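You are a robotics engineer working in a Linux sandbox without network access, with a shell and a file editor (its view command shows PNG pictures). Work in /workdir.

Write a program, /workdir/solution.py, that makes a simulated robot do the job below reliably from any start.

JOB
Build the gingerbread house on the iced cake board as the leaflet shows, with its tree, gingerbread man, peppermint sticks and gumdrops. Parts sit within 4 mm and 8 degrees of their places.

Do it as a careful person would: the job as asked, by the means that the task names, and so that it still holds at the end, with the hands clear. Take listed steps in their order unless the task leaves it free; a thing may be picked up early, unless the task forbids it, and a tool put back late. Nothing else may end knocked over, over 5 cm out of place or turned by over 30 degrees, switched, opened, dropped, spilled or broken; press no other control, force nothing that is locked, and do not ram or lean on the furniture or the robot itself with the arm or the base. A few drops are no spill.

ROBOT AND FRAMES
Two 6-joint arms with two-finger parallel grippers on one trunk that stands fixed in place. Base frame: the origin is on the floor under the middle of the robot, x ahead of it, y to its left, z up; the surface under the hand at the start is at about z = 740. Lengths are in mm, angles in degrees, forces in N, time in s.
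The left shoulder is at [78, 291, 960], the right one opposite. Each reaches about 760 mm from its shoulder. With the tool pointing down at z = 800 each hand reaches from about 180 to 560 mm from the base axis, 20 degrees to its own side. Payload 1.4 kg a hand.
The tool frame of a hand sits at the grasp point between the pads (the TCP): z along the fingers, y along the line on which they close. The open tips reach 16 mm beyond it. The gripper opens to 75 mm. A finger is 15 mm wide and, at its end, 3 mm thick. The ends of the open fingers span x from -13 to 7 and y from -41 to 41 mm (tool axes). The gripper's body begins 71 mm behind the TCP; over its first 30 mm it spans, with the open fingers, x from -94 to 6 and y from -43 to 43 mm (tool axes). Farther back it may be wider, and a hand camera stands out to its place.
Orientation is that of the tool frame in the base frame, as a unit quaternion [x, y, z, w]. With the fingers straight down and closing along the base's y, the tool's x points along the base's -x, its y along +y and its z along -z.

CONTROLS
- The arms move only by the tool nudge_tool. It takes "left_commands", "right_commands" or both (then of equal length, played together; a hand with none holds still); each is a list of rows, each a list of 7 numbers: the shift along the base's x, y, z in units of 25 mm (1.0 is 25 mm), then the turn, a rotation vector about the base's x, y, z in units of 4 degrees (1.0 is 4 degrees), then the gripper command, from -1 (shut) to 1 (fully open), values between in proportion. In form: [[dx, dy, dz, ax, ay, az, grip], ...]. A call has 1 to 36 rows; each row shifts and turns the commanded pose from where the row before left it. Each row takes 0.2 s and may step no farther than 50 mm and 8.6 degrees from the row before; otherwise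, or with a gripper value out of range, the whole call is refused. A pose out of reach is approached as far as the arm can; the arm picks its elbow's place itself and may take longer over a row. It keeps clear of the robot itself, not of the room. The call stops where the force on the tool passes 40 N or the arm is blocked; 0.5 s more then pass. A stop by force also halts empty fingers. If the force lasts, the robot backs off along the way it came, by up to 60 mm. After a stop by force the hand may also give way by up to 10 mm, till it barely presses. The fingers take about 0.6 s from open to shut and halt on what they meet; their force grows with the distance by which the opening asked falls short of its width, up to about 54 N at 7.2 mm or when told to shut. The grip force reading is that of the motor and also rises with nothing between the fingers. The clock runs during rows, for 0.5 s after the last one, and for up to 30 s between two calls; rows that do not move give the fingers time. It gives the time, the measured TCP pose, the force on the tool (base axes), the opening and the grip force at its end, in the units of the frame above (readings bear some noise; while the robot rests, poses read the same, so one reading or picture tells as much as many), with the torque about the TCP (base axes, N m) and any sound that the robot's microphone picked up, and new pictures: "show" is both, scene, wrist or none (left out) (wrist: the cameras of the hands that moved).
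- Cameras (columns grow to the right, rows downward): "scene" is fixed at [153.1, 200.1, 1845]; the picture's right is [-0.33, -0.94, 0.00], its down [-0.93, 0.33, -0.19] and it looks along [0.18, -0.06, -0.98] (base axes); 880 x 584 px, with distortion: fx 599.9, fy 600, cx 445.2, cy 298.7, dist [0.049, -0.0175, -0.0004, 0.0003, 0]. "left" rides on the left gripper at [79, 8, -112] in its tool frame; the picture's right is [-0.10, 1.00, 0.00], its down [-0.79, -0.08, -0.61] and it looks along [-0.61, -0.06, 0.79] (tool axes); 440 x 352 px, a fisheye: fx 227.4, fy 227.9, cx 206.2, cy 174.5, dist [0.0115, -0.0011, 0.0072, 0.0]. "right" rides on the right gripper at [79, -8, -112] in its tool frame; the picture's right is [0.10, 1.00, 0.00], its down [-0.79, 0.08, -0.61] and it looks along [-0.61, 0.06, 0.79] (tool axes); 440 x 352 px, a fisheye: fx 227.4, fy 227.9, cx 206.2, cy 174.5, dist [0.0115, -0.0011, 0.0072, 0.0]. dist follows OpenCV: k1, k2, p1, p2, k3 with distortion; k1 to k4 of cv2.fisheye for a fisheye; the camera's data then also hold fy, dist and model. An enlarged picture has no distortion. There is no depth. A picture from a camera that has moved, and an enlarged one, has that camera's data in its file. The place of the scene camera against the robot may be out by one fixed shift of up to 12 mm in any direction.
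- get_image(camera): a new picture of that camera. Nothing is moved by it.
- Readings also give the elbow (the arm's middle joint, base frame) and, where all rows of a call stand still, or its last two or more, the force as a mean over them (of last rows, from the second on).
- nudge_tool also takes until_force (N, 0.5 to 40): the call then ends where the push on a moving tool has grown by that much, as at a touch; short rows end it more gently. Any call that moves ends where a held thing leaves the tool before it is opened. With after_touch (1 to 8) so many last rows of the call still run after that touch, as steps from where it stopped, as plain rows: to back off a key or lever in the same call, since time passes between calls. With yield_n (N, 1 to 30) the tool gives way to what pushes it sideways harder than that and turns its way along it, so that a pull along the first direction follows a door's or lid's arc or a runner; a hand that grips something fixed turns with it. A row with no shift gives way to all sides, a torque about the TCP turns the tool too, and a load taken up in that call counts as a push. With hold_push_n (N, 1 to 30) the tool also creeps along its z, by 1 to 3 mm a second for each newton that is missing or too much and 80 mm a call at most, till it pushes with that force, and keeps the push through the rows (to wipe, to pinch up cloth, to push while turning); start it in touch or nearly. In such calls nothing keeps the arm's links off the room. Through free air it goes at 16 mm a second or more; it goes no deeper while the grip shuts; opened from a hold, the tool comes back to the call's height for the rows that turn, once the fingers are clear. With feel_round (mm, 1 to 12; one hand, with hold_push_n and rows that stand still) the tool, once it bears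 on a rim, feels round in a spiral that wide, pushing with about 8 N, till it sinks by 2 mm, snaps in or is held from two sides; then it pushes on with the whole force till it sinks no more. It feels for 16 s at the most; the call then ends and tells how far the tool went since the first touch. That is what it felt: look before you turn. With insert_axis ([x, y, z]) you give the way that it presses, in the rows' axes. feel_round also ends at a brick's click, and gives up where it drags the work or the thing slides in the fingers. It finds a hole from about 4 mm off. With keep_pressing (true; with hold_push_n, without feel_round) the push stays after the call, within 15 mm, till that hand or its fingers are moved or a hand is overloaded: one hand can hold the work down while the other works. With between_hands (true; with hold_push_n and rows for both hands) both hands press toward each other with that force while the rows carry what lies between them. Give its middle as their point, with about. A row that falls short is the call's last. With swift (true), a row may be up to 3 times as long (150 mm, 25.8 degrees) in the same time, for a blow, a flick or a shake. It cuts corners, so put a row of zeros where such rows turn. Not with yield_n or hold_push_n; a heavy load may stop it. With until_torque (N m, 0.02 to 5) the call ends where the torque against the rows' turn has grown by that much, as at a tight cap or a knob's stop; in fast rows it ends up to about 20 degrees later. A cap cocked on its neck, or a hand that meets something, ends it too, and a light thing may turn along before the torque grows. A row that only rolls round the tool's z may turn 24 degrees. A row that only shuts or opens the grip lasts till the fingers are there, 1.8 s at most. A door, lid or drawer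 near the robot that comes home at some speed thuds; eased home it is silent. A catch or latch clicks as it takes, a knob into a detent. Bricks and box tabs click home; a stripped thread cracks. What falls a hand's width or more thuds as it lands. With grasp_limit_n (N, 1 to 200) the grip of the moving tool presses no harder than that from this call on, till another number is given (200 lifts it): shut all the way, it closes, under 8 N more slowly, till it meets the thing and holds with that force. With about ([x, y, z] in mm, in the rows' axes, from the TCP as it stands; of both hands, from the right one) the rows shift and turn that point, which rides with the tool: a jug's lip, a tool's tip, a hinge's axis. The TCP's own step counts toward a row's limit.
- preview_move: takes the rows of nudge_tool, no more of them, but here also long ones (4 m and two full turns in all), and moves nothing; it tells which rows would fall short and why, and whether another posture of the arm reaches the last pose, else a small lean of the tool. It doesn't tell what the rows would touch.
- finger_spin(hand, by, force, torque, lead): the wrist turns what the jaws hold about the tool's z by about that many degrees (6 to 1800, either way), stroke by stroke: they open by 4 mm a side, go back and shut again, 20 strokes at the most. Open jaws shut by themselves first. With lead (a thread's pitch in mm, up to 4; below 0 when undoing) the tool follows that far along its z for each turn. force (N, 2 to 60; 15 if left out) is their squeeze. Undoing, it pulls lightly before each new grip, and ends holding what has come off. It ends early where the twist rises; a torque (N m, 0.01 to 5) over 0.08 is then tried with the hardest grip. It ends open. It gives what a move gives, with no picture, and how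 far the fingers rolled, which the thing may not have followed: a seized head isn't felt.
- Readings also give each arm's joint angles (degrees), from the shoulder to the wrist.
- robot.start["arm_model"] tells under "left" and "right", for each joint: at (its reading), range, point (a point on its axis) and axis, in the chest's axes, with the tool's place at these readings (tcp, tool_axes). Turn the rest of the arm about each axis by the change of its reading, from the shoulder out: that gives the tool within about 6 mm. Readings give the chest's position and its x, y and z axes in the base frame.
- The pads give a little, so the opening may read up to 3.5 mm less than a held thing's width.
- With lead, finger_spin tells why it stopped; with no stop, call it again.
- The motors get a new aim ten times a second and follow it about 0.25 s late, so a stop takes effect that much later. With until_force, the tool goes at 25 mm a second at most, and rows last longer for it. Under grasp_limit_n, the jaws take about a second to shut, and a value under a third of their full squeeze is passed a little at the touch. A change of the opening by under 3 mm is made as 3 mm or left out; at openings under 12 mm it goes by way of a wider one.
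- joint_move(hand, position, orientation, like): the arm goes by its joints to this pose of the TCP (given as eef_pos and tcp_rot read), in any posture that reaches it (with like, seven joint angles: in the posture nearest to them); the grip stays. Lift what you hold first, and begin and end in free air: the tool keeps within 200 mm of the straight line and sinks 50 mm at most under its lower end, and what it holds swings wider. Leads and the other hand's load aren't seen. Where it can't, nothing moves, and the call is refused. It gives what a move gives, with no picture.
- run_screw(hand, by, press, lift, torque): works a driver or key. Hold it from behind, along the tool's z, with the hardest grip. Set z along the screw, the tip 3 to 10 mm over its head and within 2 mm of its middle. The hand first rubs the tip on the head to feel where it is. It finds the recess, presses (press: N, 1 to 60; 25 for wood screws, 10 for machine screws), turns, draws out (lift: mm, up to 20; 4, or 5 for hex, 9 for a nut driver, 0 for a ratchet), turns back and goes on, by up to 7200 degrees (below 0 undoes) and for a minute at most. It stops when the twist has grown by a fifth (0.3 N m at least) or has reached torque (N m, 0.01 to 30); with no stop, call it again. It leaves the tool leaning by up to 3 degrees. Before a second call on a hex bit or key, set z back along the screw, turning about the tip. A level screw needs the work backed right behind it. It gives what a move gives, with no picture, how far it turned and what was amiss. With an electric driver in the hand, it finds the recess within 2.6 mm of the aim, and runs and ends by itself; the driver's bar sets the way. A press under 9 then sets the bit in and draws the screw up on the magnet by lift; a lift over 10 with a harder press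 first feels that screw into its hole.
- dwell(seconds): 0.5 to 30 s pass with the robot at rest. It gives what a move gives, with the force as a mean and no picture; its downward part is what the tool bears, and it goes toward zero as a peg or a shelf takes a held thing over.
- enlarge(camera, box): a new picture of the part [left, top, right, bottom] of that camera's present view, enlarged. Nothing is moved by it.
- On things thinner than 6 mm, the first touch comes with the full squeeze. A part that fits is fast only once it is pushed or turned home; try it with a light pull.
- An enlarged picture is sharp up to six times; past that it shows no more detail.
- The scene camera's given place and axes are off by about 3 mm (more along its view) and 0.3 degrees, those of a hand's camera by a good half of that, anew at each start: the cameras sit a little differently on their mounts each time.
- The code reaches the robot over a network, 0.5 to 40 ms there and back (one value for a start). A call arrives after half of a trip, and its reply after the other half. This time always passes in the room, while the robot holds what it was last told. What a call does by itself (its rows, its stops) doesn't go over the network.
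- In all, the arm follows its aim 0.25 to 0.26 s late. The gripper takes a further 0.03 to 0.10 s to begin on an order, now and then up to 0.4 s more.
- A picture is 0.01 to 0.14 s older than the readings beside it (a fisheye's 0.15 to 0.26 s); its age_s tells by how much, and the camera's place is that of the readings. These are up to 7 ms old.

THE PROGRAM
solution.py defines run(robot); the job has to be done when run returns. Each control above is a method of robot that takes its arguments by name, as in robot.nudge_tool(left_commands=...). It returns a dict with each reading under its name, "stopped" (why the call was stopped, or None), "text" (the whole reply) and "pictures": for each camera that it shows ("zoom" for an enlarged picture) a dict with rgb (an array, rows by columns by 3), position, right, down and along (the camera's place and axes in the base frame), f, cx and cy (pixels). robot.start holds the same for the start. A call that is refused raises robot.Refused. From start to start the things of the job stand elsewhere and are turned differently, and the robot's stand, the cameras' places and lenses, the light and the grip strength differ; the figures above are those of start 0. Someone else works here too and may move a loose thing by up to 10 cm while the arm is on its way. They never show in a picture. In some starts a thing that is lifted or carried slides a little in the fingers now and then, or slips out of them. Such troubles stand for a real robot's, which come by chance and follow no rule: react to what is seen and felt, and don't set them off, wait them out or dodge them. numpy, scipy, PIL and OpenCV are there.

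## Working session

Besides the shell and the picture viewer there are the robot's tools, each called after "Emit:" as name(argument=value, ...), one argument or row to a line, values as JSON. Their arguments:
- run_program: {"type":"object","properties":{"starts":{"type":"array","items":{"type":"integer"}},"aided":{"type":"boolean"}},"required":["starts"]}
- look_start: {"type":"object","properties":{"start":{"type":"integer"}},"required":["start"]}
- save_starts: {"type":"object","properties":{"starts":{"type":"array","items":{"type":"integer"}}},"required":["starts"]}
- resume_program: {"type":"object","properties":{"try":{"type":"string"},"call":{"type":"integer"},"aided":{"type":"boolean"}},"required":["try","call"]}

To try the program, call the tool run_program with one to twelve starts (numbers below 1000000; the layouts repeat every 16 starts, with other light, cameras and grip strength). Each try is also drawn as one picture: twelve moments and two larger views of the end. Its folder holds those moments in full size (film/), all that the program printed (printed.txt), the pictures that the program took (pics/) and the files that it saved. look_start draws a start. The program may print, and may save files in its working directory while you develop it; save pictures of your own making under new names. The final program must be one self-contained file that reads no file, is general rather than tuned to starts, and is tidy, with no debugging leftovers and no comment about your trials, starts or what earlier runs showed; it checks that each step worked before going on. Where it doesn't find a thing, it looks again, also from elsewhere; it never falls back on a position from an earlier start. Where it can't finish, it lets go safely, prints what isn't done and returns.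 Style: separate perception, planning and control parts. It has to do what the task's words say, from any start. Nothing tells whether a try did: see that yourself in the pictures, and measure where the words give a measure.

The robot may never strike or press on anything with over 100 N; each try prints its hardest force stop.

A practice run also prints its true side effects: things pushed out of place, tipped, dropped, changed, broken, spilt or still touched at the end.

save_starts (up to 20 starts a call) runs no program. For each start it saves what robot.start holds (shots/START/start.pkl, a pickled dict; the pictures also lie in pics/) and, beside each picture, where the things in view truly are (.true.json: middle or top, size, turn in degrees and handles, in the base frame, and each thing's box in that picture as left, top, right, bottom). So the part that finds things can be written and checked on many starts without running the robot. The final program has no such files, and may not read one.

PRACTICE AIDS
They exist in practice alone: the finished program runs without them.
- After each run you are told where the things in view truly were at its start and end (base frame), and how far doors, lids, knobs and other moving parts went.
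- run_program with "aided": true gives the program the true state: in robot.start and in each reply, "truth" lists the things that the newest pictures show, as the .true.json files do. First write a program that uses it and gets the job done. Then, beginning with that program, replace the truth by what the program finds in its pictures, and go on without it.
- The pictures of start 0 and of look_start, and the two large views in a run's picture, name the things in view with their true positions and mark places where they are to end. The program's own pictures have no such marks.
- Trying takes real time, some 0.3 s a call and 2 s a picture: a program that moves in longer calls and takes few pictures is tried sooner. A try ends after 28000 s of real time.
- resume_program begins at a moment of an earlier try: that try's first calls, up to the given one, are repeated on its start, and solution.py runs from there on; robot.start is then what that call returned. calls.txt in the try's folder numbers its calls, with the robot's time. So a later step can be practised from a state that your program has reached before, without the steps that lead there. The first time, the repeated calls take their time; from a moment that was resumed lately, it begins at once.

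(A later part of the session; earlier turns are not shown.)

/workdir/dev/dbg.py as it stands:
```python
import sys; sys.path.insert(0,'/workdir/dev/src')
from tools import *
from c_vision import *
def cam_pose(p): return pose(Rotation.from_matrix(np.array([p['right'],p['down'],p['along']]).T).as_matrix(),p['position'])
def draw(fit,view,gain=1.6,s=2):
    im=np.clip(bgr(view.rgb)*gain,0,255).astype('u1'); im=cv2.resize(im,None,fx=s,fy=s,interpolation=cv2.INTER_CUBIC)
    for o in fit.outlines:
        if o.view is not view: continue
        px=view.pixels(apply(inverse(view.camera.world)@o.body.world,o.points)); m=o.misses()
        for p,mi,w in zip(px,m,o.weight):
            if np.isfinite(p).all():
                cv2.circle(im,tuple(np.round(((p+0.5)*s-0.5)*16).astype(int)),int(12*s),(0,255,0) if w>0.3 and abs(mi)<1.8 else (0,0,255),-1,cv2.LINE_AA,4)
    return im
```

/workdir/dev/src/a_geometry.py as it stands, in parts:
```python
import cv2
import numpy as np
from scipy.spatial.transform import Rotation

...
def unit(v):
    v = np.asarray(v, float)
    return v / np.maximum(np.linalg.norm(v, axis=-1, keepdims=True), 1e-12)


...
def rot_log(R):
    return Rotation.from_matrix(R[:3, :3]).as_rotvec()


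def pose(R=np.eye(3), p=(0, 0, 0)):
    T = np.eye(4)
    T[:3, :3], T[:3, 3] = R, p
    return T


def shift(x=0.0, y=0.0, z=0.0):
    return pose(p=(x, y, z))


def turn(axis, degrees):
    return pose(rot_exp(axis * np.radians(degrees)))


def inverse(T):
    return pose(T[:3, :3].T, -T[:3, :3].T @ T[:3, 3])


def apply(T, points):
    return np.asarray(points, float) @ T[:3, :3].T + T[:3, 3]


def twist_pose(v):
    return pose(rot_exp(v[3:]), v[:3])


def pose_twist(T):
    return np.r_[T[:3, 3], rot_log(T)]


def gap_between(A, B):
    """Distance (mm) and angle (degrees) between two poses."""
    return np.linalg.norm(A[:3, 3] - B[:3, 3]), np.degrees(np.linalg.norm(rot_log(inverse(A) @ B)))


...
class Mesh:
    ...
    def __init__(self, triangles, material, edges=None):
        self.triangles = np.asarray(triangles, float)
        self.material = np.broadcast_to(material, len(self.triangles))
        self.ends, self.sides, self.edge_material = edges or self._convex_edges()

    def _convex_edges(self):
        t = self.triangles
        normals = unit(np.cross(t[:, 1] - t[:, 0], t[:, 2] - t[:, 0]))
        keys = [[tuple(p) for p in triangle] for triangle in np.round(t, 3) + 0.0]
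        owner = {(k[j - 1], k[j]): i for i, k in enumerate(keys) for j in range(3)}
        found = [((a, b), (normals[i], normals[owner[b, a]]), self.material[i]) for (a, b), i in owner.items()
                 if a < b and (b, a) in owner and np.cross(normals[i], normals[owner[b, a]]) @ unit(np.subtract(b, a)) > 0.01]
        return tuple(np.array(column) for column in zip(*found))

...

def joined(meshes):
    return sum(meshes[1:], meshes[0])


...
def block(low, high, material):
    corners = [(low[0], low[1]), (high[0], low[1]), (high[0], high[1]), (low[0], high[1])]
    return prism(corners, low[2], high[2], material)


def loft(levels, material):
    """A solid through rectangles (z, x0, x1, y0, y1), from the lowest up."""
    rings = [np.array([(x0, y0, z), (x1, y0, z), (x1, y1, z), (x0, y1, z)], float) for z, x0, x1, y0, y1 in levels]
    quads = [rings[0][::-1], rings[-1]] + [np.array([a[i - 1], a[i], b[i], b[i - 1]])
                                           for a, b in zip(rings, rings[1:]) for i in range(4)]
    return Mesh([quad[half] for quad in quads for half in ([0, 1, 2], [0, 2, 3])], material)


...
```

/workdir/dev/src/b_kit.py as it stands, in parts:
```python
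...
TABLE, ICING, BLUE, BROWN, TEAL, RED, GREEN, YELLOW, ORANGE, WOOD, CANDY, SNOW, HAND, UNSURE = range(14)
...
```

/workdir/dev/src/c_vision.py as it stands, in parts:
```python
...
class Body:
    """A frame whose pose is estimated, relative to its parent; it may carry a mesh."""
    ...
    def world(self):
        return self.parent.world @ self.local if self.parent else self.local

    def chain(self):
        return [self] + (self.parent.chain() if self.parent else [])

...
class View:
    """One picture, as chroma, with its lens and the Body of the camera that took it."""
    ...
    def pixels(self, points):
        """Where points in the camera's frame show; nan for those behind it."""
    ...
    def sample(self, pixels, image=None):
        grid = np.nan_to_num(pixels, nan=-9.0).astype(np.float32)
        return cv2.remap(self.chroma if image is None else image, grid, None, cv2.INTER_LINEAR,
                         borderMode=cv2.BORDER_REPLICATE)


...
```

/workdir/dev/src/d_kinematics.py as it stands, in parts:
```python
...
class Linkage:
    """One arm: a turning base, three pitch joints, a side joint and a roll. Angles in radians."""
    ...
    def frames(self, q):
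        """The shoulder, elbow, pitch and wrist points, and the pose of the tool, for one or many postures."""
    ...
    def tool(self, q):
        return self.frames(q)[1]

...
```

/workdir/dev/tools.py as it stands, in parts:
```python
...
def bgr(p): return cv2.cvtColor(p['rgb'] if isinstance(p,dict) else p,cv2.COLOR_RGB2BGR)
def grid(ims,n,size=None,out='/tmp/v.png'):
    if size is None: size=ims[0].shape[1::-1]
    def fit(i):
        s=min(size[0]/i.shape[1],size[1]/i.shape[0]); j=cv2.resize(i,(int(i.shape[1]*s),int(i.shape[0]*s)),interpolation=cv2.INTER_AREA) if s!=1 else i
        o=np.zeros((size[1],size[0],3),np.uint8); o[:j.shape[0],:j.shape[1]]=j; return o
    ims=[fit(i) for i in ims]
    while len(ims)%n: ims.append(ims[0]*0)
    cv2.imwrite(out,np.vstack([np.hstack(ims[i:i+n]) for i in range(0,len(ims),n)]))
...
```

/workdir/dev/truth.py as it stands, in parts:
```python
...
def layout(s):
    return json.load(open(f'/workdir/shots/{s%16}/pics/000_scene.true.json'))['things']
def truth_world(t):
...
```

```bash
cd /workdir/dev; df -h /workdir /tmp | cat
cat > src/c_hand.py <<'E'
from b_kit import *

# ======================================================================================
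# The hand's shape, in the tool frame
# ======================================================================================

# A finger, level by level: z, its least x, its thickness. Its front is flat.
FINGER_LEVELS = [(-62, -92, 24.4), (-53, -92, 23.9), (-35, -39, 16.7), (-23, -31, 11.4), (-11, -23.4, 6.9),
                 (1, -15.5, 4.9), (11.3, -6.3, 3.0), (13.3, -4.3, 2.5)]
FINGER_FRONT, FINGER_REACH, WIDEST = 6.2, 16.0, 75.0
FINGERS = {side: loft([(z, x, FINGER_FRONT, min(0, side * t), max(0, side * t)) for z, x, t in FINGER_LEVELS], HAND)
           for side in (1, -1)}
PALM = block((-97, -43, -96), (6, 43, -62), UNSURE) + block((-73, -29, -200), (-15, 29, -96), UNSURE)


def ball_row(first, last, radius):
    count = int(np.linalg.norm(np.subtract(last, first)) / (1.1 * radius)) + 2
    return np.c_[np.linspace(first, last, count), np.full(count, radius)]


# Balls (x, y, z, radius) that fill the hand; those of a finger are counted from its pad.
FINGER_BALLS = np.vstack([ball_row((back + r, r, z), (7 - r, r, z), r) for z, back, r in (
    (13.5, -8, 2.5), (9.5, -12, 2.5), (5, -15, 3), (0, -18, 3), (-5, -21, 3.5), (-11, -26, 4.5), (-18, -33, 6),
    (-27, -45, 8), (-38, -68, 11), (-54, -97, 14))])
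PALM_BALLS = np.vstack([*(ball_row((-80, y, -79), (-11, y, -79), 19) for y in (-26, 0, 26)),
                        ball_row((-46, 0, -115), (-44, 0, -175), 34), (-84, 0, -97, 19),
                        ball_row((-15, 0, -125), (66, 0, -125), 13), (83, 0, -122, 24)])


def hand_balls(gap):
    pad = FINGER_BALLS + (0, gap / 2, 0, 0)
    return np.vstack([pad, pad * (1, -1, 1, 1), PALM_BALLS])
E
git mv 2>/dev/null; mv src/c_vision.py src/d_vision.py; mv src/d_kinematics.py src/f_kinematics.py
sed -i 's/from c_vision import/from d_vision import/' dbg.py; sed -i '1,2d' src/d_vision.py; sed -i '1i from c_hand import *' src/d_vision.py; sed -i '1s/.*/from d_vision import */' src/f_kinematics.py
cat > src/g_arm.py <<'E'
from f_kinematics import *

# ======================================================================================
# Control: one arm with its hand and camera
# ======================================================================================

ROW_MM, ROW_DEGREES, MOST_ROWS = 25.0, 4.0, 36
TRAVEL_PACE, CAREFUL_PACE, FINE_PACE = 34.0, 12.0, 4.0
# Friction and play leave a joint short of its aim by the same amount only if it always comes from the same side.
USUAL_SIDES = np.array([1, 1, 1, -1, 1, 1])
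RUN_UP = np.radians([0.9, 0.6, 1.2, 1.2, 1.8, 5.0])


class Interrupted(Exception):
    """The robot ended a move before its last row."""


def pose_in(reading, hand):
    return pose(Rotation.from_quat(reading[hand + "_tcp_rot"]).as_matrix(), reading[hand + "_eef_pos"])


def camera_pose(picture):
    axes = np.array([picture["right"], picture["down"], picture["along"]]).T
    return pose(Rotation.from_matrix(axes).as_matrix(), picture["position"])


class Arm:
    """Keeps three postures apart: the one aimed at, the one read (aim + lag) and the true one (read + bias)."""

    def __init__(self, robot, hand):
        self.robot, self.hand, self.linkage = robot, hand, Linkage(robot.start, hand)
        picture = robot.start["pictures"][hand]
        self.aim = pose_in(robot.start, hand)
        self.tool = Body(hand + " hand", self.aim, PALM)
        self.camera = Body(hand + " camera", inverse(self.aim) @ camera_pose(picture), parent=self.tool)
        self.fingers = [Body("finger", np.eye(4), FINGERS[side], self.tool) for side in (1, -1)]
        self.lens = View(picture, self.camera)
        self.offsets, self.bias, self.lag = np.zeros((3, 6))
        self.opening, self.held = WIDEST, None
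        self._note(robot.start)

    def _note(self, reading):
        joints = np.radians(np.array(reading[self.hand + "_joint angles"])[Linkage.JOINTS])
        self.read = self.linkage.nearest(pose_in(reading, self.hand), joints)
        self.gap, self.squeeze = reading[self.hand + "_finger_gap"], reading[self.hand + "_finger_force"]
        for side, finger in zip((1, -1), self.fingers):
            finger.local = shift(y=side * self.gap / 2)
        self.set_bias(self.bias)

    def set_bias(self, bias):
        self.bias = bias
        self.tool.local = self.linkage.tool(self.posture)

    def adopt_tool_pose(self):
        """Takes the tool's pose, as pictures have corrected it, for the true one."""
        self.set_bias(self.linkage.nearest(self.tool.local, self.posture) - self.read)

    @property
    def posture(self):
        return self.read + self.bias

    @property
    def aimed(self):
        return self.linkage.nearest(self.aim, self.read)

    @property
    def limits(self):
        return self.linkage.limits + self.offsets[:, None]

    def _timed(self, postures, pace):
        """Tool poses, one for each row, along the postures: about pace mm apart, closer at both ends."""
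        fine = np.vstack([np.linspace(a, b, 16, endpoint=False) for a, b in zip(postures, postures[1:])] + [postures[-1:]])
        T = self.linkage.tool(fine)
        turns = Rotation.from_matrix(T[1:, :3, :3] @ T[:-1, :3, :3].transpose(0, 2, 1)).magnitude()
        steps = np.maximum(np.linalg.norm(np.diff(T[:, :3, 3], axis=0), axis=1), 270 * turns)
        way = np.r_[0, np.cumsum(steps + 1e-9)]
        count = int(np.ceil(way[-1] / pace + min(way[-1] / pace, 2.0)))
        speed = np.minimum(np.minimum(np.arange(count) + 1, count - np.arange(count)), 3)
        marks = np.cumsum(speed) / speed.sum() * way[-1]
        return list(self.linkage.tool(np.stack([np.interp(marks, way, joint) for joint in fine.T], axis=1)))

    def _send(self, poses, **options):
        for first in range(0, len(poses), MOST_ROWS):
            line = [self.aim, *poses[first:first + MOST_ROWS]]
            rows = [[*((b[:3, 3] - a[:3, 3]) / ROW_MM).tolist(),
                     *(np.degrees(rot_log(b @ inverse(a))) / ROW_DEGREES).tolist(), 2 * self.opening / WIDEST - 1]
                    for a, b in zip(line, line[1:])]
            reply = self.robot.nudge_tool(**{self.hand + "_commands": rows}, **options)
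            self._note(reply)
            self.aim = line[-1]
            if reply["stopped"]:
                reached = pose_in(reply, self.hand)
                passed = [blend(a, b, share) for a, b in zip(line, line[1:]) for share in np.linspace(0, 1, 9)]
                self.aim = min(passed, key=lambda T: np.dot(gap_between(T, reached), (1, 2)))
                raise Interrupted(reply["stopped"])

    def follow(self, *legs, **options):
        """Each leg is (true postures, pace); the arm pauses at the end of each."""
        poses, last = [], self.aimed
        for postures, pace in legs:
            aims = np.vstack([last, np.array(postures) - self.bias - self.lag])
            poses += self._timed(aims, pace)
            poses, last = poses + poses[-1:], aims[-1]
        self._send(poses, **options)

    def line(self, first, last):
        """True postures along the straight line between two tool poses."""
        postures = [self.linkage.nearest(first, self.posture)]
        for share in np.linspace(0, 1, int(gap_between(first, last)[0] / 10) + 2)[1:]:
            postures.append(self.linkage.nearest(blend(first, last, share), postures[-1]))
        return postures

    def run_up(self, posture, heading=-Z):
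        """The posture from which to come to rest at this one, ready to move on along the heading."""
        rates = posture - self.linkage.nearest(shift(*(-8 * heading)) @ self.linkage.tool(posture), posture)
        return posture - rates - RUN_UP * np.where(np.abs(rates) > np.radians(0.12), np.sign(rates), USUAL_SIDES)

    def settle(self, posture, heading=-Z, route=()):
        """Comes to rest at a true posture in free air, by way of the route and a run-up."""
        legs = [([*route, self.run_up(posture, heading)], TRAVEL_PACE), ([posture], 2 * FINE_PACE)]
        self.follow(*legs)
        self.lag = self.read - self.aimed

    def grip(self, opening, rows=3, **options):
        self.opening = float(opening)
        self._send([self.aim] * rows, **options)

    def picture(self, box=None):
        if box is None:
            return View(self.robot.get_image(camera=self.hand)["pictures"][self.hand], self.camera)
        return View(self.robot.enlarge(camera=self.hand, box=[int(v) for v in box])["pictures"]["zoom"], self.camera)
E
python - <<'E'
s=open('/workdir/dev/src/a_geometry.py').read()
s=s.replace('''def gap_between(''','''def blend(A, B, share):
    return A @ twist_pose(share * pose_twist(inverse(A) @ B))


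def gap_between(''')
open('/workdir/dev/src/a_geometry.py','w').write(s)
s=open('/workdir/dev/src/f_kinematics.py').read()
s+='''
    def slopes(self, q):
        """The tool's pose, and its motion (in its own axes) with each joint."""
        T = self.tool(q + np.vstack([np.zeros(6), 1e-5 * np.eye(6)]))
        D = inverse(T[0]) @ T[1:]
        return T[0], np.c_[D[:, :3, 3], D[:, 2, 1], D[:, 0, 2], D[:, 1, 0]].T / 1e-5

    def nearest(self, T, q):
        """The posture near q that brings the tool to T, or as close to it as the arm reaches."""
        exact = self.posture(T)
        if np.all(np.isfinite(exact)) and exact[2] - self.crook > 0.15:
            return exact
        scale = np.array([1, 1, 1, 200, 200, 200])
        for _ in range(6):
            now, J = self.slopes(q)
            J, miss = J * scale[:, None], pose_twist(inverse(now) @ T) * scale
            q = q + np.linalg.solve(J.T @ J + 400 * np.eye(6), J.T @ miss)
        return q
'''
open('/workdir/dev/src/f_kinematics.py','w').write(s)
E
cat > recorder.py <<'E'


# ---------------- development only ----------------
import pickle as _pickle, sys as _sys, traceback as _tb, time as _time
class _Recorder:
    def __init__(s, robot):
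        s._r, s.start, s.Refused, s.n = robot, robot.start, robot.Refused, 0
        s._f = open('calls.pkl', 'wb'); s._dump('start', {}, robot.start); s.clock = 0; s.truth = robot.start.get('truth')
    def _dump(s, name, args, reply):
        light = dict(reply)
        if 'pictures' in light: light['pictures'] = {k: {a: b for a, b in p.items() if a != 'rgb'} for k, p in light['pictures'].items()}
        _pickle.dump((s.n, name, args, light), s._f); s._f.flush()
    def __getattr__(s, name):
        def call(**args):
            s.n += 1
            reply = getattr(s._r, name)(**args); s._dump(name, args, reply); s.clock = reply.get('clock', s.clock)
            if reply.get('truth'): s.truth = reply['truth']
            return reply
        return call
_LOG = None; _ROBOT = None
def log(*a):
    print(f'[{_ROBOT.n} {_ROBOT.clock:.0f}s]', *a, file=_LOG, flush=True)
_run = run
def run(robot):
    global _LOG, _ROBOT
    np.set_printoptions(suppress=True, precision=2, linewidth=200)
    _ROBOT = _Recorder(robot); _LOG = open('log.txt', 'w')
    try: _run(_ROBOT)
    except Exception:
        _tb.print_exc(file=_LOG); _LOG.flush(); raise
E
cat > build.py <<'E'
"""build.py [final | extra.py]: joins src/*.py into /workdir/solution.py"""
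import sys,glob,re
arg=sys.argv[1] if len(sys.argv)>1 else ''
parts=[]
for f in sorted(glob.glob('/workdir/dev/src/?_*.py')):
    s=open(f).read(); s=re.sub(r'^from [a-z]_\w+ import \*\n+','',s,flags=re.M); parts.append(s.strip('\n'))
s='\n\n\n'.join(parts)+'\n'
if arg=='final':
    s=re.sub(r'^\s*log\(.*\n','',s,flags=re.M); s=re.sub(r'^.*# DEV\n','',s,flags=re.M)
else:
    if arg: s+='\n\n'+open(arg).read()
    s+=open('/workdir/dev/recorder.py').read()
open('/workdir/solution.py','w').write(s); compile(s,'solution.py','exec'); print(len(s.splitlines()),'lines')
E
python - <<'E'
import sys; sys.path.insert(0,'/workdir/dev'); sys.path.insert(0,'/workdir/dev/src')
from g_arm import *
import pickle
class R: start=pickle.load(open('/workdir/shots/0/start.pkl','rb'))
np.set_printoptions(suppress=True,precision=1,linewidth=200)
print(len(hand_balls(20)))
a=Arm(R,'left'); print(np.degrees(a.read))
for q in ([0,-15,75,85,90,0],[0,-25,90,85,90,0],[0,-20,80,88,90,0],[0,-10,90,85,90,0],[0,-25,100,85,90,0],[0,-10,75,87,90,0],[0,0,80,87,90,0]):
    P,T=a.linkage.frames(np.radians(q)); C=T@a.camera.local
    print(q,T[:3,3],'tilt',np.degrees(np.arctan2(T[0,2],-T[2,2])).round(),'cam',C[:3,3],[round(C[0,3]+(C[2,3]-740)*np.tan(np.arctan2(T[0,2],-T[2,2])+np.radians(d))) for d in (-4,30)])
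for s in range(16):
    st=pickle.load(open(f'/workdir/shots/{s}/start.pkl','rb')); print(s,st['left_eef_pos'],st['right_eef_pos'],st['chest position'])
E
```

```text
Filesystem      Size  Used Avail Use% Mounted on
/dev/vda        252G  2.1G   80G   3% /
/dev/vda        252G  2.1G   80G   3% /
151
[26.8  8.4 91.  80.3 89.8 26.2]
[0, -15, 75, 85, 90, 0] [ 295.6  300.  1167.4] tilt 35.0 cam [ 166.   307.6 1215.3] [452, 1185]
[0, -25, 90, 85, 90, 0] [ 247.1  300.  1127.1] tilt 30.0 cam [ 122.2  307.6 1186.1] [340, 895]
[0, -20, 80, 88, 90, 0] [ 261.8  300.  1155.4] tilt 32.0 cam [ 135.   307.6 1210.1] [385, 1019]
[0, -10, 90, 85, 90, 0] [ 284.6  300.  1078.1] tilt 15.0 cam [ 179.3  307.6 1167.5] [262, 607]
[0, -25, 100, 85, 90, 0] [ 230.3  300.  1079.8] tilt 20.0 cam [ 117.6  307.6 1159.6] [238, 618]
[0, -10, 75, 87, 90, 0] [ 304.7  300.  1145.1] tilt 28.0 cam [ 182.   307.6 1208.4] [391, 932]
[0, 0, 80, 87, 90, 0] [ 322.   300.  1081.6] tilt 13.0 cam [ 219.8  307.6 1174.6] [289, 625]
0 [293.8, 159.6, 1000.1] [284.6, -419.7, 953.8] [0.3, -0.1, 959.9]
1 [316.3, 285.1, 1021.4] [293.7, -403.4, 955.4] [-0.0, 0.0, 960.1]
2 [314.6, 242.6, 994.7] [288.5, -417.6, 1015.9] [0.2, -0.1, 959.9]
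3 [331.4, 216.1, 986.2] [278.0, -434.1, 956.4] [-0.2, -0.0, 960.1]
4 [310.0, 245.5, 956.2] [273.8, -20.4, 977.4] [0.1, 0.2, 960.1]
5 [354.3, 260.3, 955.5] [283.6, -421.3, 953.5] [0.1, 0.1, 959.8]
6 [274.7, 575.6, 955.7] [367.7, -462.5, 951.8] [0.1, -0.2, 960.1]
7 [227.1, 493.5, 992.0] [285.6, -422.1, 1004.7] [0.1, 0.1, 960.1]
8 [303.9, 253.6, 1017.2] [293.8, -402.6, 953.9] [-0.1, -0.0, 959.9]
9 [345.7, 192.2, 957.1] [284.8, -419.4, 954.4] [0.1, 0.0, 960.0]
10 [252.2, 387.9, 956.3] [313.9, -347.2, 954.2] [0.0, -0.1, 960.1]
11 [353.5, 179.2, 956.9] [354.0, -485.1, 954.0] [0.0, 0.2, 960.1]
12 [333.2, 215.2, 955.7] [277.0, -437.4, 955.2] [0.1, 0.1, 960.0]
13 [314.6, 241.4, 1008.3] [286.7, -416.3, 954.6] [-0.1, 0.0, 959.9]
14 [315.4, 239.4, 1018.4] [270.8, -33.3, 956.3] [0.0, -0.2, 960.1]
15 [338.7, 286.9, 955.5] [288.5, -412.4, 954.1] [0.1, 0.1, 960.1]
```

```bash
cd /workdir/dev; cat > /tmp/a.py <<'E'
import sys; sys.path.insert(0,'/workdir/dev')
from dbg import *
ims=[]
for z in (850,900):
  for s in (0,6,12,8):
    st=pickle.load(open(f'/workdir/shots/{s}/start.pkl','rb')); p=st['pictures']['scene']
    V=View(p,Body('c',cam_pose(p)))
    ys=np.arange(600,-600,-1.8); xs=np.arange(260,-150,-1.8)
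    P=np.stack(np.broadcast_arrays(xs[:,None],ys[None,:],float(z)),-1)
    im=V.sample(V.pixels(apply(inverse(V.camera.world),P)),bgr(p)); im=np.clip((im/255.)**.6*280,0,255).astype('u1')
    for x in range(-100,250,50): r=int((260-x)/1.8); cv2.line(im,(0,r),(700,r),(0,0,255),1); cv2.putText(im,str(x),(0,r),0,.35,(0,255,255),1)
    for y in range(-500,600,100): c=int((600-y)/1.8); cv2.line(im,(c,0),(c,6),(0,0,255),1); cv2.putText(im,str(y),(c,15),0,.35,(0,255,255),1)
    cv2.putText(im,f'{s} z={z}',(305,45),0,.5,(0,255,255),1); ims.append(im); print(s,p['position'])
grid([ims[i] for i in (0,4,1,5,2,6,3,7)],2)
E
python /tmp/a.py | head -4
```

```text
0 [ 153.1  200.1 1845. ]
6 [ 130.4   14.  1854.1]
12 [ 167.  -112.8 1816.7]
8 [  32.   716.3 1968.1]
```

View /tmp/v.png

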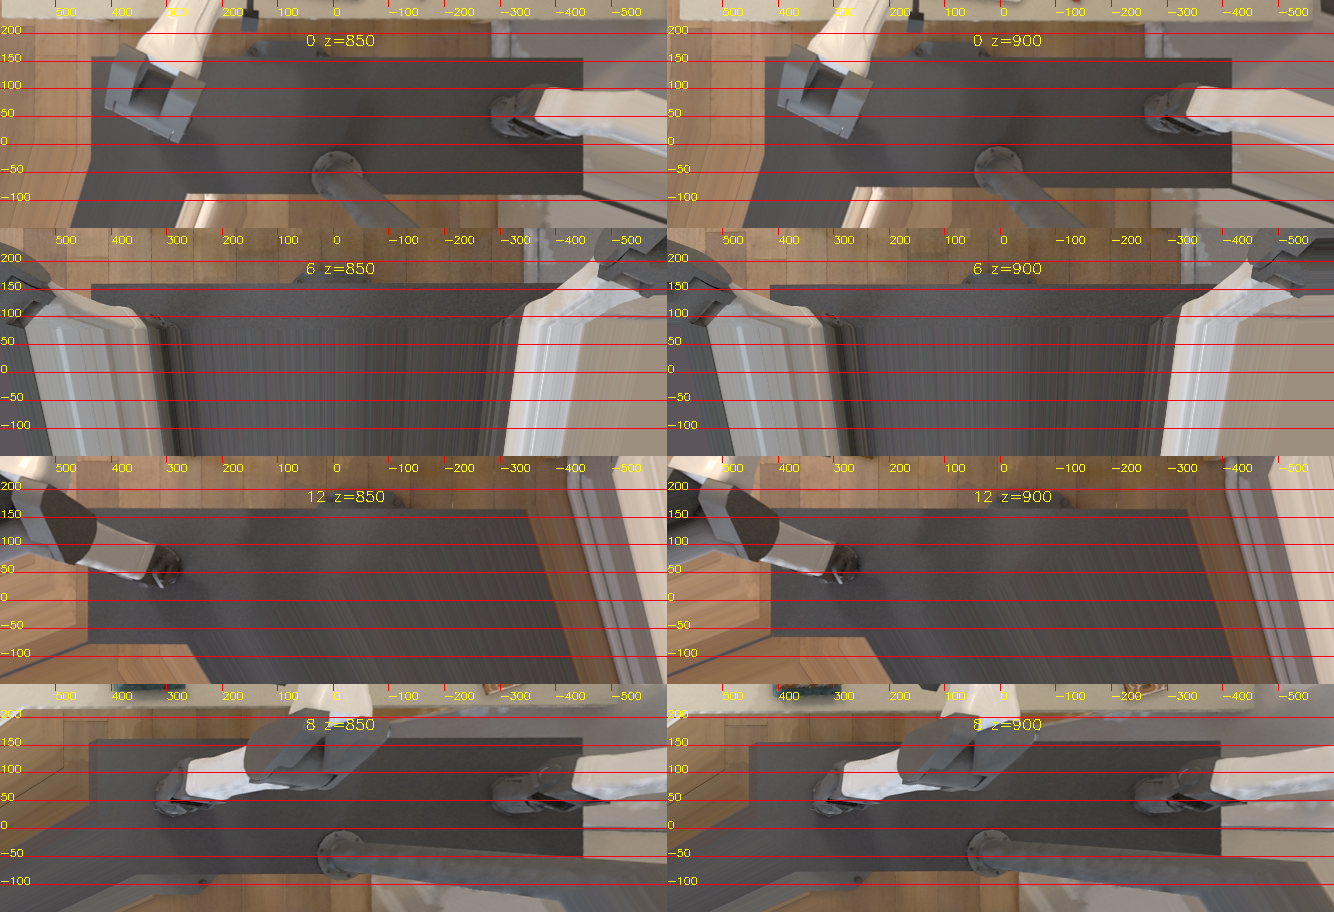

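```bash
cd /workdir/dev; python - <<'E'
s=open('/workdir/dev/src/a_geometry.py').read()
s=s.replace("import cv2\nimport numpy as np\nfrom scipy.spatial.transform import Rotation","from functools import lru_cache\nfrom itertools import product\n\nimport cv2\nimport numpy as np\nfrom scipy.spatial import cKDTree\nfrom scipy.spatial.transform import Rotation")
s=s.replace('''def joined(''','''@lru_cache(maxsize=None)
def surface(mesh, spacing):
    """Points about so far apart on a mesh's faces, with the normal and the material at each."""
    points, faces = [], []
    for i, (a, b, c) in enumerate(mesh.triangles):
        n = int(max(np.linalg.norm(e) for e in (b - a, c - b, a - c)) / (0.7 * spacing)) + 1
        u, v = np.nonzero(np.add.outer(np.arange(n + 1), np.arange(n + 1)) <= n)
        points.append(a + np.outer(u, b - a) / n + np.outer(v, c - a) / n)
        faces.append(np.full(len(u), i))
    points, faces = np.concatenate(points), np.concatenate(faces)
    _, kept = np.unique(np.c_[np.round(points / spacing), np.round(mesh.normals[faces])], axis=0, return_index=True)
    return points[kept], mesh.normals[faces[kept]], mesh.material[faces[kept]]


def joined(''')
s=s.replace('''        self.ends, self.sides, self.edge_material = edges or self._convex_edges()
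''','''        a, b, c = self.triangles.transpose(1, 0, 2)
        self.normals = unit(np.cross(b - a, c - a))
        self.ends, self.sides, self.edge_material = edges or self._convex_edges()
''').replace('''        t = self.triangles
        normals = unit(np.cross(t[:, 1] - t[:, 0], t[:, 2] - t[:, 0]))
        keys = [[tuple(p) for p in triangle] for triangle in np.round(t, 3) + 0.0]''','''        normals = self.normals
        keys = [[tuple(p) for p in triangle] for triangle in np.round(self.triangles, 3) + 0.0]''')
open('/workdir/dev/src/a_geometry.py','w').write(s)
E
cat > src/i_space.py <<'E'
from g_arm import *

# ======================================================================================
# Planning: free space, routes and viewpoints
# ======================================================================================

MOUNT_LOW, MOUNT_HIGH = np.array([-80, -440, 790]), np.array([160, 440, 866])
BACKDROP_TOP = 1030.0
LIMIT_MARGIN = np.radians([3, 3, 14, 2.5, 4, 7])
FAR = 60.0
TUCKED = np.radians([0, -25, 100, 83, 90, 0])


def carried(T, points):
    """Points of the tool's frame under each of many tool poses."""
    return points @ T[:, :3, :3].transpose(0, 2, 1) + T[:, None, :3, 3]


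def arm_balls(arm, postures, gap):
    """Centres (for each posture) and radii of the balls that fill a hand and then the arm's links."""
    joints, T = arm.linkage.frames(postures)
    hand = hand_balls(gap)
    links = [np.linspace(joints[:, i], joints[:, i + 1], count, axis=1) for i, count in enumerate((8, 8, 3))]
    return np.concatenate([carried(T, hand[:, :3]), *links], axis=1), np.r_[hand[:, 3], np.full(19, 42.0)]


def within_limits(arm, postures):
    low, high = arm.limits.T
    with np.errstate(invalid="ignore"):
        return np.all((postures > low + LIMIT_MARGIN) & (postures < high - LIMIT_MARGIN), axis=-1)


class Space:
    """The room that one arm has among the things, the table, the backdrop and the robot itself."""

    def __init__(self, world, arm, without=()):
        self.world, self.arm = world, arm
        things = [b for b in world.things if b not in without and arm.tool not in b.chain()]
        self.tree = cKDTree(np.vstack([np.zeros(3), *(apply(b.world, surface(b.mesh, 4.0)[0]) for b in things)]))
        other = world.other(arm)
        centres, radii = arm_balls(other, other.posture[None], other.gap)
        self.other_centres, self.other_radii = centres[0, radii > 10], radii[radii > 10] + 12
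        self.other_tips = apply(other.tool.world, (0, 0, -5))

    def things_at(self, centres):
        return np.minimum(self.tree.query(centres, distance_upper_bound=FAR + 42)[0], centres[..., 2] - TABLE_Z)

    def room_at(self, centres):
        x, y, z = np.moveaxis(centres, -1, 0)
        backdrop = np.maximum(self.world.backdrop(y) - x, z - BACKDROP_TOP)
        mount = np.linalg.norm(np.maximum(np.maximum(MOUNT_LOW - centres, centres - MOUNT_HIGH), 0), axis=-1)
        return np.minimum(backdrop, mount)

    def robot_at(self, centres):
        apart = np.linalg.norm(centres[..., None, :] - self.other_centres, axis=-1) - self.other_radii
        return np.minimum(apart.min(axis=-1), np.linalg.norm(centres - self.other_tips, axis=-1) - 55)

    def clearance(self, postures, gap, load=None):
        """The least distance to anything, for each posture; load is points in the tool's frame."""
        postures = np.reshape(postures, (-1, 6))
        centres, radii = arm_balls(self.arm, postures, gap)
        hand, upper_arm = slice(0, -19), slice(-19, -11)
        large = radii > 7
        trunk = np.concatenate([centres[:, upper_arm], np.tile(self.arm.linkage.base - 55 * Z, (len(centres), 1, 1))], 1)
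        own = np.linalg.norm(centres[:, hand][:, large[hand], None] - trunk[:, None], axis=-1).min(axis=-1) - 42
        found = [self.things_at(centres) - radii, self.room_at(centres) - radii,
                 self.robot_at(centres[:, large]) - radii[large], own - radii[hand][large[hand]]]
        if load is not None:
            points = carried(self.arm.linkage.tool(postures), load)
            found += [self.things_at(points), self.room_at(points), self.robot_at(points[:, ::8])]
        return np.minimum(np.concatenate(found, axis=1).min(axis=1), FAR)

    def is_open(self, first, last, gap, load, margin):
        """Whether the joints can go straight from one posture to another; the ends may be tighter than the way."""
        count = int(np.max(np.abs(last - first) * (550, 550, 450, 300, 200, 130)) / 10) + 2
        postures = np.linspace(first, last, count)
        tips = self.arm.linkage.tool(postures)[:, :3, 3]
        found = self.clearance(postures, gap, load)
        ends = [found[i] - 2 + 0.25 * np.linalg.norm(tips - tips[i], axis=1) for i in (0, -1)]
        return bool(np.all(found >= np.minimum(margin, np.minimum(*ends))))

    def route(self, first, last, gap, load=None, margin=22.0):
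        """Postures to pass between two postures, or None; it rises over things, or draws the arm in."""
        def escapes(posture):
            T = self.arm.linkage.tool(posture)
            raised = [self.arm.linkage.posture(shift(z=h) @ T) for h in (35, 80, 130)]
            raised += [posture - np.radians([0, a, b, 0, 0, 0]) for a, b in ((8, 0), (16, 0), (20, -8), (28, 0))]
            tucked = np.r_[posture[0], TUCKED[1:4], posture[4:]]
            ways = [[]] + [[q] for q in raised if within_limits(self.arm, q)]
            return ways + [way + [tucked] for way in ways]

        @lru_cache(maxsize=None)
        def open_leg(a, b):
            return self.is_open(np.array(a), np.array(b), gap, load, margin)

        ways = [[first, *a, *b[::-1], last] for a in escapes(first) for b in escapes(last)]
        for way in sorted(ways, key=lambda w: np.sum(np.abs(np.diff(w, axis=0))[:, :4].max(axis=1) + 0.1)):
            stops = way[1:-1]
            if np.all(self.clearance(stops, gap, load) >= margin) if stops else True:
                if all(open_leg(tuple(a), tuple(b)) for a, b in zip(way, way[1:])):
                    return stops
        return None


def viewpoints(arm, target, distances, elevations, rolls=(0,), row=80):
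    """Postures, with their camera poses, that show the target in the clear upper half of the picture."""
    heading = np.degrees(np.arctan2(*(target - arm.linkage.base)[1::-1]))
    aside = turn(X, np.degrees((row - arm.lens.centre[1]) / arm.lens.f[1]))
    cameras = np.array([shift(*target) @ turn(Z, heading + azimuth + 90) @ turn(X, 90 + elevation) @ turn(Z, roll)
                        @ shift(z=-distance) @ aside for azimuth, elevation, distance, roll
                        in product(range(-120, 121, 20), elevations, distances, rolls)])
    postures = arm.linkage.posture(cameras @ inverse(arm.camera.local))
    good = within_limits(arm, postures)
    return postures[good], cameras[good]
E
cat > /tmp/exp1.py <<'E'
class W0:
    def __init__(s,arms): s.arms=arms; s.things=[]
    def other(s,a): return s.arms[1-s.arms.index(a)]
    def backdrop(s,y): return 0*y+580.
def spread_out(P,count):
    w=np.array([1,1,1,1,1,.6]); chosen=[int(np.argmin(np.linalg.norm((P-P.mean(0))*w,axis=1)))]
    while len(chosen)<count: chosen.append(int(np.argmax(np.min([np.linalg.norm((P-P[i])*w,axis=1) for i in chosen],axis=0))))
    out=[chosen.pop(0)]
    while chosen:
        k=min(chosen,key=lambda i:np.abs((P[i]-P[out[-1]])*w).max()); chosen.remove(k); out.append(k)
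    return P[out]
def run(robot):
    arms=[Arm(robot,h) for h in ('left','right')]; W=W0(arms)
    t=robot.start['truth']; t=t['things'] if isinstance(t,dict) else t
    b=[x for x in t if 'board' in x['name']][0]; Tb=shift(*b['centre'][:2],752)@turn(Z,b['yaw'])
    W.things=[Body('b',np.eye(4),block((170,-600,740),(700,600,860),TABLE))]
    def go(a,q):
        r=Space(W,a).route(a.posture,a.run_up(q),a.gap); log('route',None if r is None else len(r),np.degrees(q))
        if r is None: return False
        a.settle(q,route=r); return True
    for a in arms: go(a,TUCKED+np.radians([-25,0,0,0,0,0]))
    for a in arms:
        for q in ([-25,-25,100,83],[15,-25,100,83],[55,-25,100,83],[55,-20,112,83],[15,-20,112,83],[-25,-20,112,83]):
            go(a,np.radians(q+[90,0])); log('survey',a.hand); a.picture(); a.picture([20,0,230,190]); a.picture([190,0,400,190])
    for a in arms:
        P,C=viewpoints(a,Tb[:3,3],(230,290,350,410),(45,55,65,75,85),(-40,-20,0,20,40))
        ok=Space(W,a).clearance(P,75)>35; P=P[ok]; log('candidates',len(P))
        for q in spread_out(P,9):
            if go(a,q):
                log('calib',a.hand); a.picture(); a.picture([96,0,316,180])
        go(a,TUCKED+np.radians([-25,0,0,0,0,0]))
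    if b['centre'][0]>560:
        a=arms[0]; a.grip(70); P=apply(Tb,[-69,12,0]); 
        T=shift(*P)@turn(Z,b['yaw']+90)@turn(Y,-22)@np.diag([-1.,1,-1,1])@shift(z=-16)
        W.things=[]; W.backdrop=lambda y:0*y+700.
        q=a.linkage.posture(shift(z=40)@T); go(a,q); a.picture()
        try: a.follow((a.line(a.tool.world,shift(z=-25)@T),FINE_PACE),until_force=5)
        except Interrupted as e: log(e)
        a.picture(); log(a.tool.world[:3,3],T[:3,3])
        a.grip(0); log('gap',a.gap); a.picture()
        T=a.tool.world; T2=shift(-120,0,0)@T; T2[:3,:3]=turn(Z,35)[:3,:3]@T[:3,:3]
        try: a.follow((a.line(T,T2),8.))
        except Interrupted as e: log(e)
        log(a.tool.world[:3,3],T2[:3,3]); a.picture(); a.grip(60); T=a.tool.world; a.follow((a.line(T,shift(z=80)@T),20.)); a.picture()
E
python build.py /tmp/exp1.py
cat > fake.py <<'E'
"""a kinematic stand-in for the robot, to check planning code offline"""
import sys; sys.path.insert(0,'/workdir/dev')
import pickle,numpy as np,importlib.util,os
from scipy.spatial.transform import Rotation as Rot
def load(path='/workdir/solution.py'):
    sp=importlib.util.spec_from_file_location('sol',path); m=importlib.util.module_from_spec(sp); sp.loader.exec_module(m); return m
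class Fake:
    class Refused(Exception): pass
    def __init__(s,n):
        import json
        s.start=pickle.load(open(f'/workdir/shots/{n}/start.pkl','rb')); s.r=dict(s.start); s.start['truth']=json.load(open(f'/workdir/shots/{n}/pics/000_scene.true.json'))['things']
    def nudge_tool(s,**k):
        for h in ('left','right'):
            rows=k.get(h+'_commands',[]); assert len(rows)<=36
            for r in rows:
                assert np.linalg.norm(r[:3])<=2 and np.linalg.norm(r[3:6])<=2.15,r
                s.r[h+'_eef_pos']=np.array(s.r[h+'_eef_pos'])+25*np.array(r[:3]); s.r[h+'_tcp_rot']=(Rot.from_rotvec(np.radians(4*np.array(r[3:6])))*Rot.from_quat(s.r[h+'_tcp_rot'])).as_quat()
                s.r[h+'_finger_gap']=(r[6]+1)*37.5; s.r['clock']+=.2
        s.r['clock']+=.5; return dict(s.r,pictures={})
    def get_image(s,camera): return {'pictures':s.start['pictures']}
    def enlarge(s,camera,box): return {'pictures':{'zoom':s.start['pictures'][camera]}}
if __name__=='__main__':
    os.chdir('/tmp'); load().run(Fake(int(sys.argv[1]))); print(open('log.txt').read())
E
time python fake.py 6 | grep -v -e survey -e calib
```

```text
927 lines
[0 0s] route 0 [-25. -25. 100.  83.  90.   0.]
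[1 4s] route 0 [-25. -25. 100.  83.  90.   0.]
[2 8s] route 0 [-25. -25. 100.  83.  90.   0.]
[6 10s] route 0 [ 15. -25. 100.  83.  90.   0.]
[10 14s] route 0 [ 55. -25. 100.  83.  90.   0.]
[14 17s] route 0 [ 55. -20. 112.  83.  90.   0.]
[18 20s] route 0 [ 15. -20. 112.  83.  90.   0.]
[22 23s] route 0 [-25. -20. 112.  83.  90.   0.]
[26 27s] route 0 [-25. -25. 100.  83.  90.   0.]
[30 29s] route 0 [ 15. -25. 100.  83.  90.   0.]
[34 33s] route 0 [ 55. -25. 100.  83.  90.   0.]
[38 36s] route 0 [ 55. -20. 112.  83.  90.   0.]
[42 39s] route 0 [ 15. -20. 112.  83.  90.   0.]
[46 43s] route 0 [-25. -20. 112.  83.  90.   0.]
[50 46s] candidates 57
[50 46s] route 0 [ 32.92  22.97  87.57  41.42 103.92  29.75]
[53 51s] route 0 [12.84 24.63 72.13 61.35 76.27 33.06]
[56 54s] route 0 [ 10.37   7.08 103.93  37.69  73.05  31.87]
[59 57s] route 0 [ 39.62   7.19 103.43  40.62 111.19  90.85]
[62 60s] route 0 [ 34.74  30.59  74.03  57.77 108.97 109.32]
[65 63s] route 0 [ 29.98  41.08  39.94  84.77  98.81 107.23]
[68 66s] route 0 [ 42.04  44.46  38.87  82.23 111.59   2.34]
[71 72s] route 0 [ 23.82  26.98  65.22  65.66  86.68 -33.76]
[74 75s] route 0 [ 10.79   8.49 101.21  41.44  68.77 -79.78]
[77 79s] route 0 [-25. -25. 100.  83.  90.   0.]
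[78 84s] candidates 35
[78 84s] route 0 [ 41.61  37.05  65.95  48.63 103.24  28.66]
[81 90s] route 0 [28.01 21.84 81.33 45.63 81.49 18.91]
[84 93s] route 0 [34.62 12.87 97.72 34.17 92.24 60.74]
[87 96s] route 0 [ 46.75  19.98  86.87  41.05 105.22 -23.65]
[90 101s] route 0 [ 37.77  33.75  57.77  62.87  91.49 -49.4 ]
[93 104s] route 0 [ 44.36  53.63  34.28  69.52 102.52 -24.97]
[96 107s] route 0 [35.47 46.05 33.91 77.81 92.92 43.86]
[99 112s] route 0 [ 43.46  47.52  45.91  68.44 108.68 108.12]
[102 116s] route 0 [ 22.71  21.36  84.57  44.67  69.76 -77.92]
[105 123s] route 0 [-25. -25. 100.  83.  90.   0.]
[107 130s] route 0 [19.36 59.6  54.86 45.05 98.19 20.88]
[111 140s] [573.39 128.22 741.83] [573.39 128.22 766.83]
[112 141s] gap 0.0
[114 147s] [453.39 128.22 741.83] [453.39 128.22 741.83]

real	0m5.266s
user	0m7.717s
sys	0m0.347s
```

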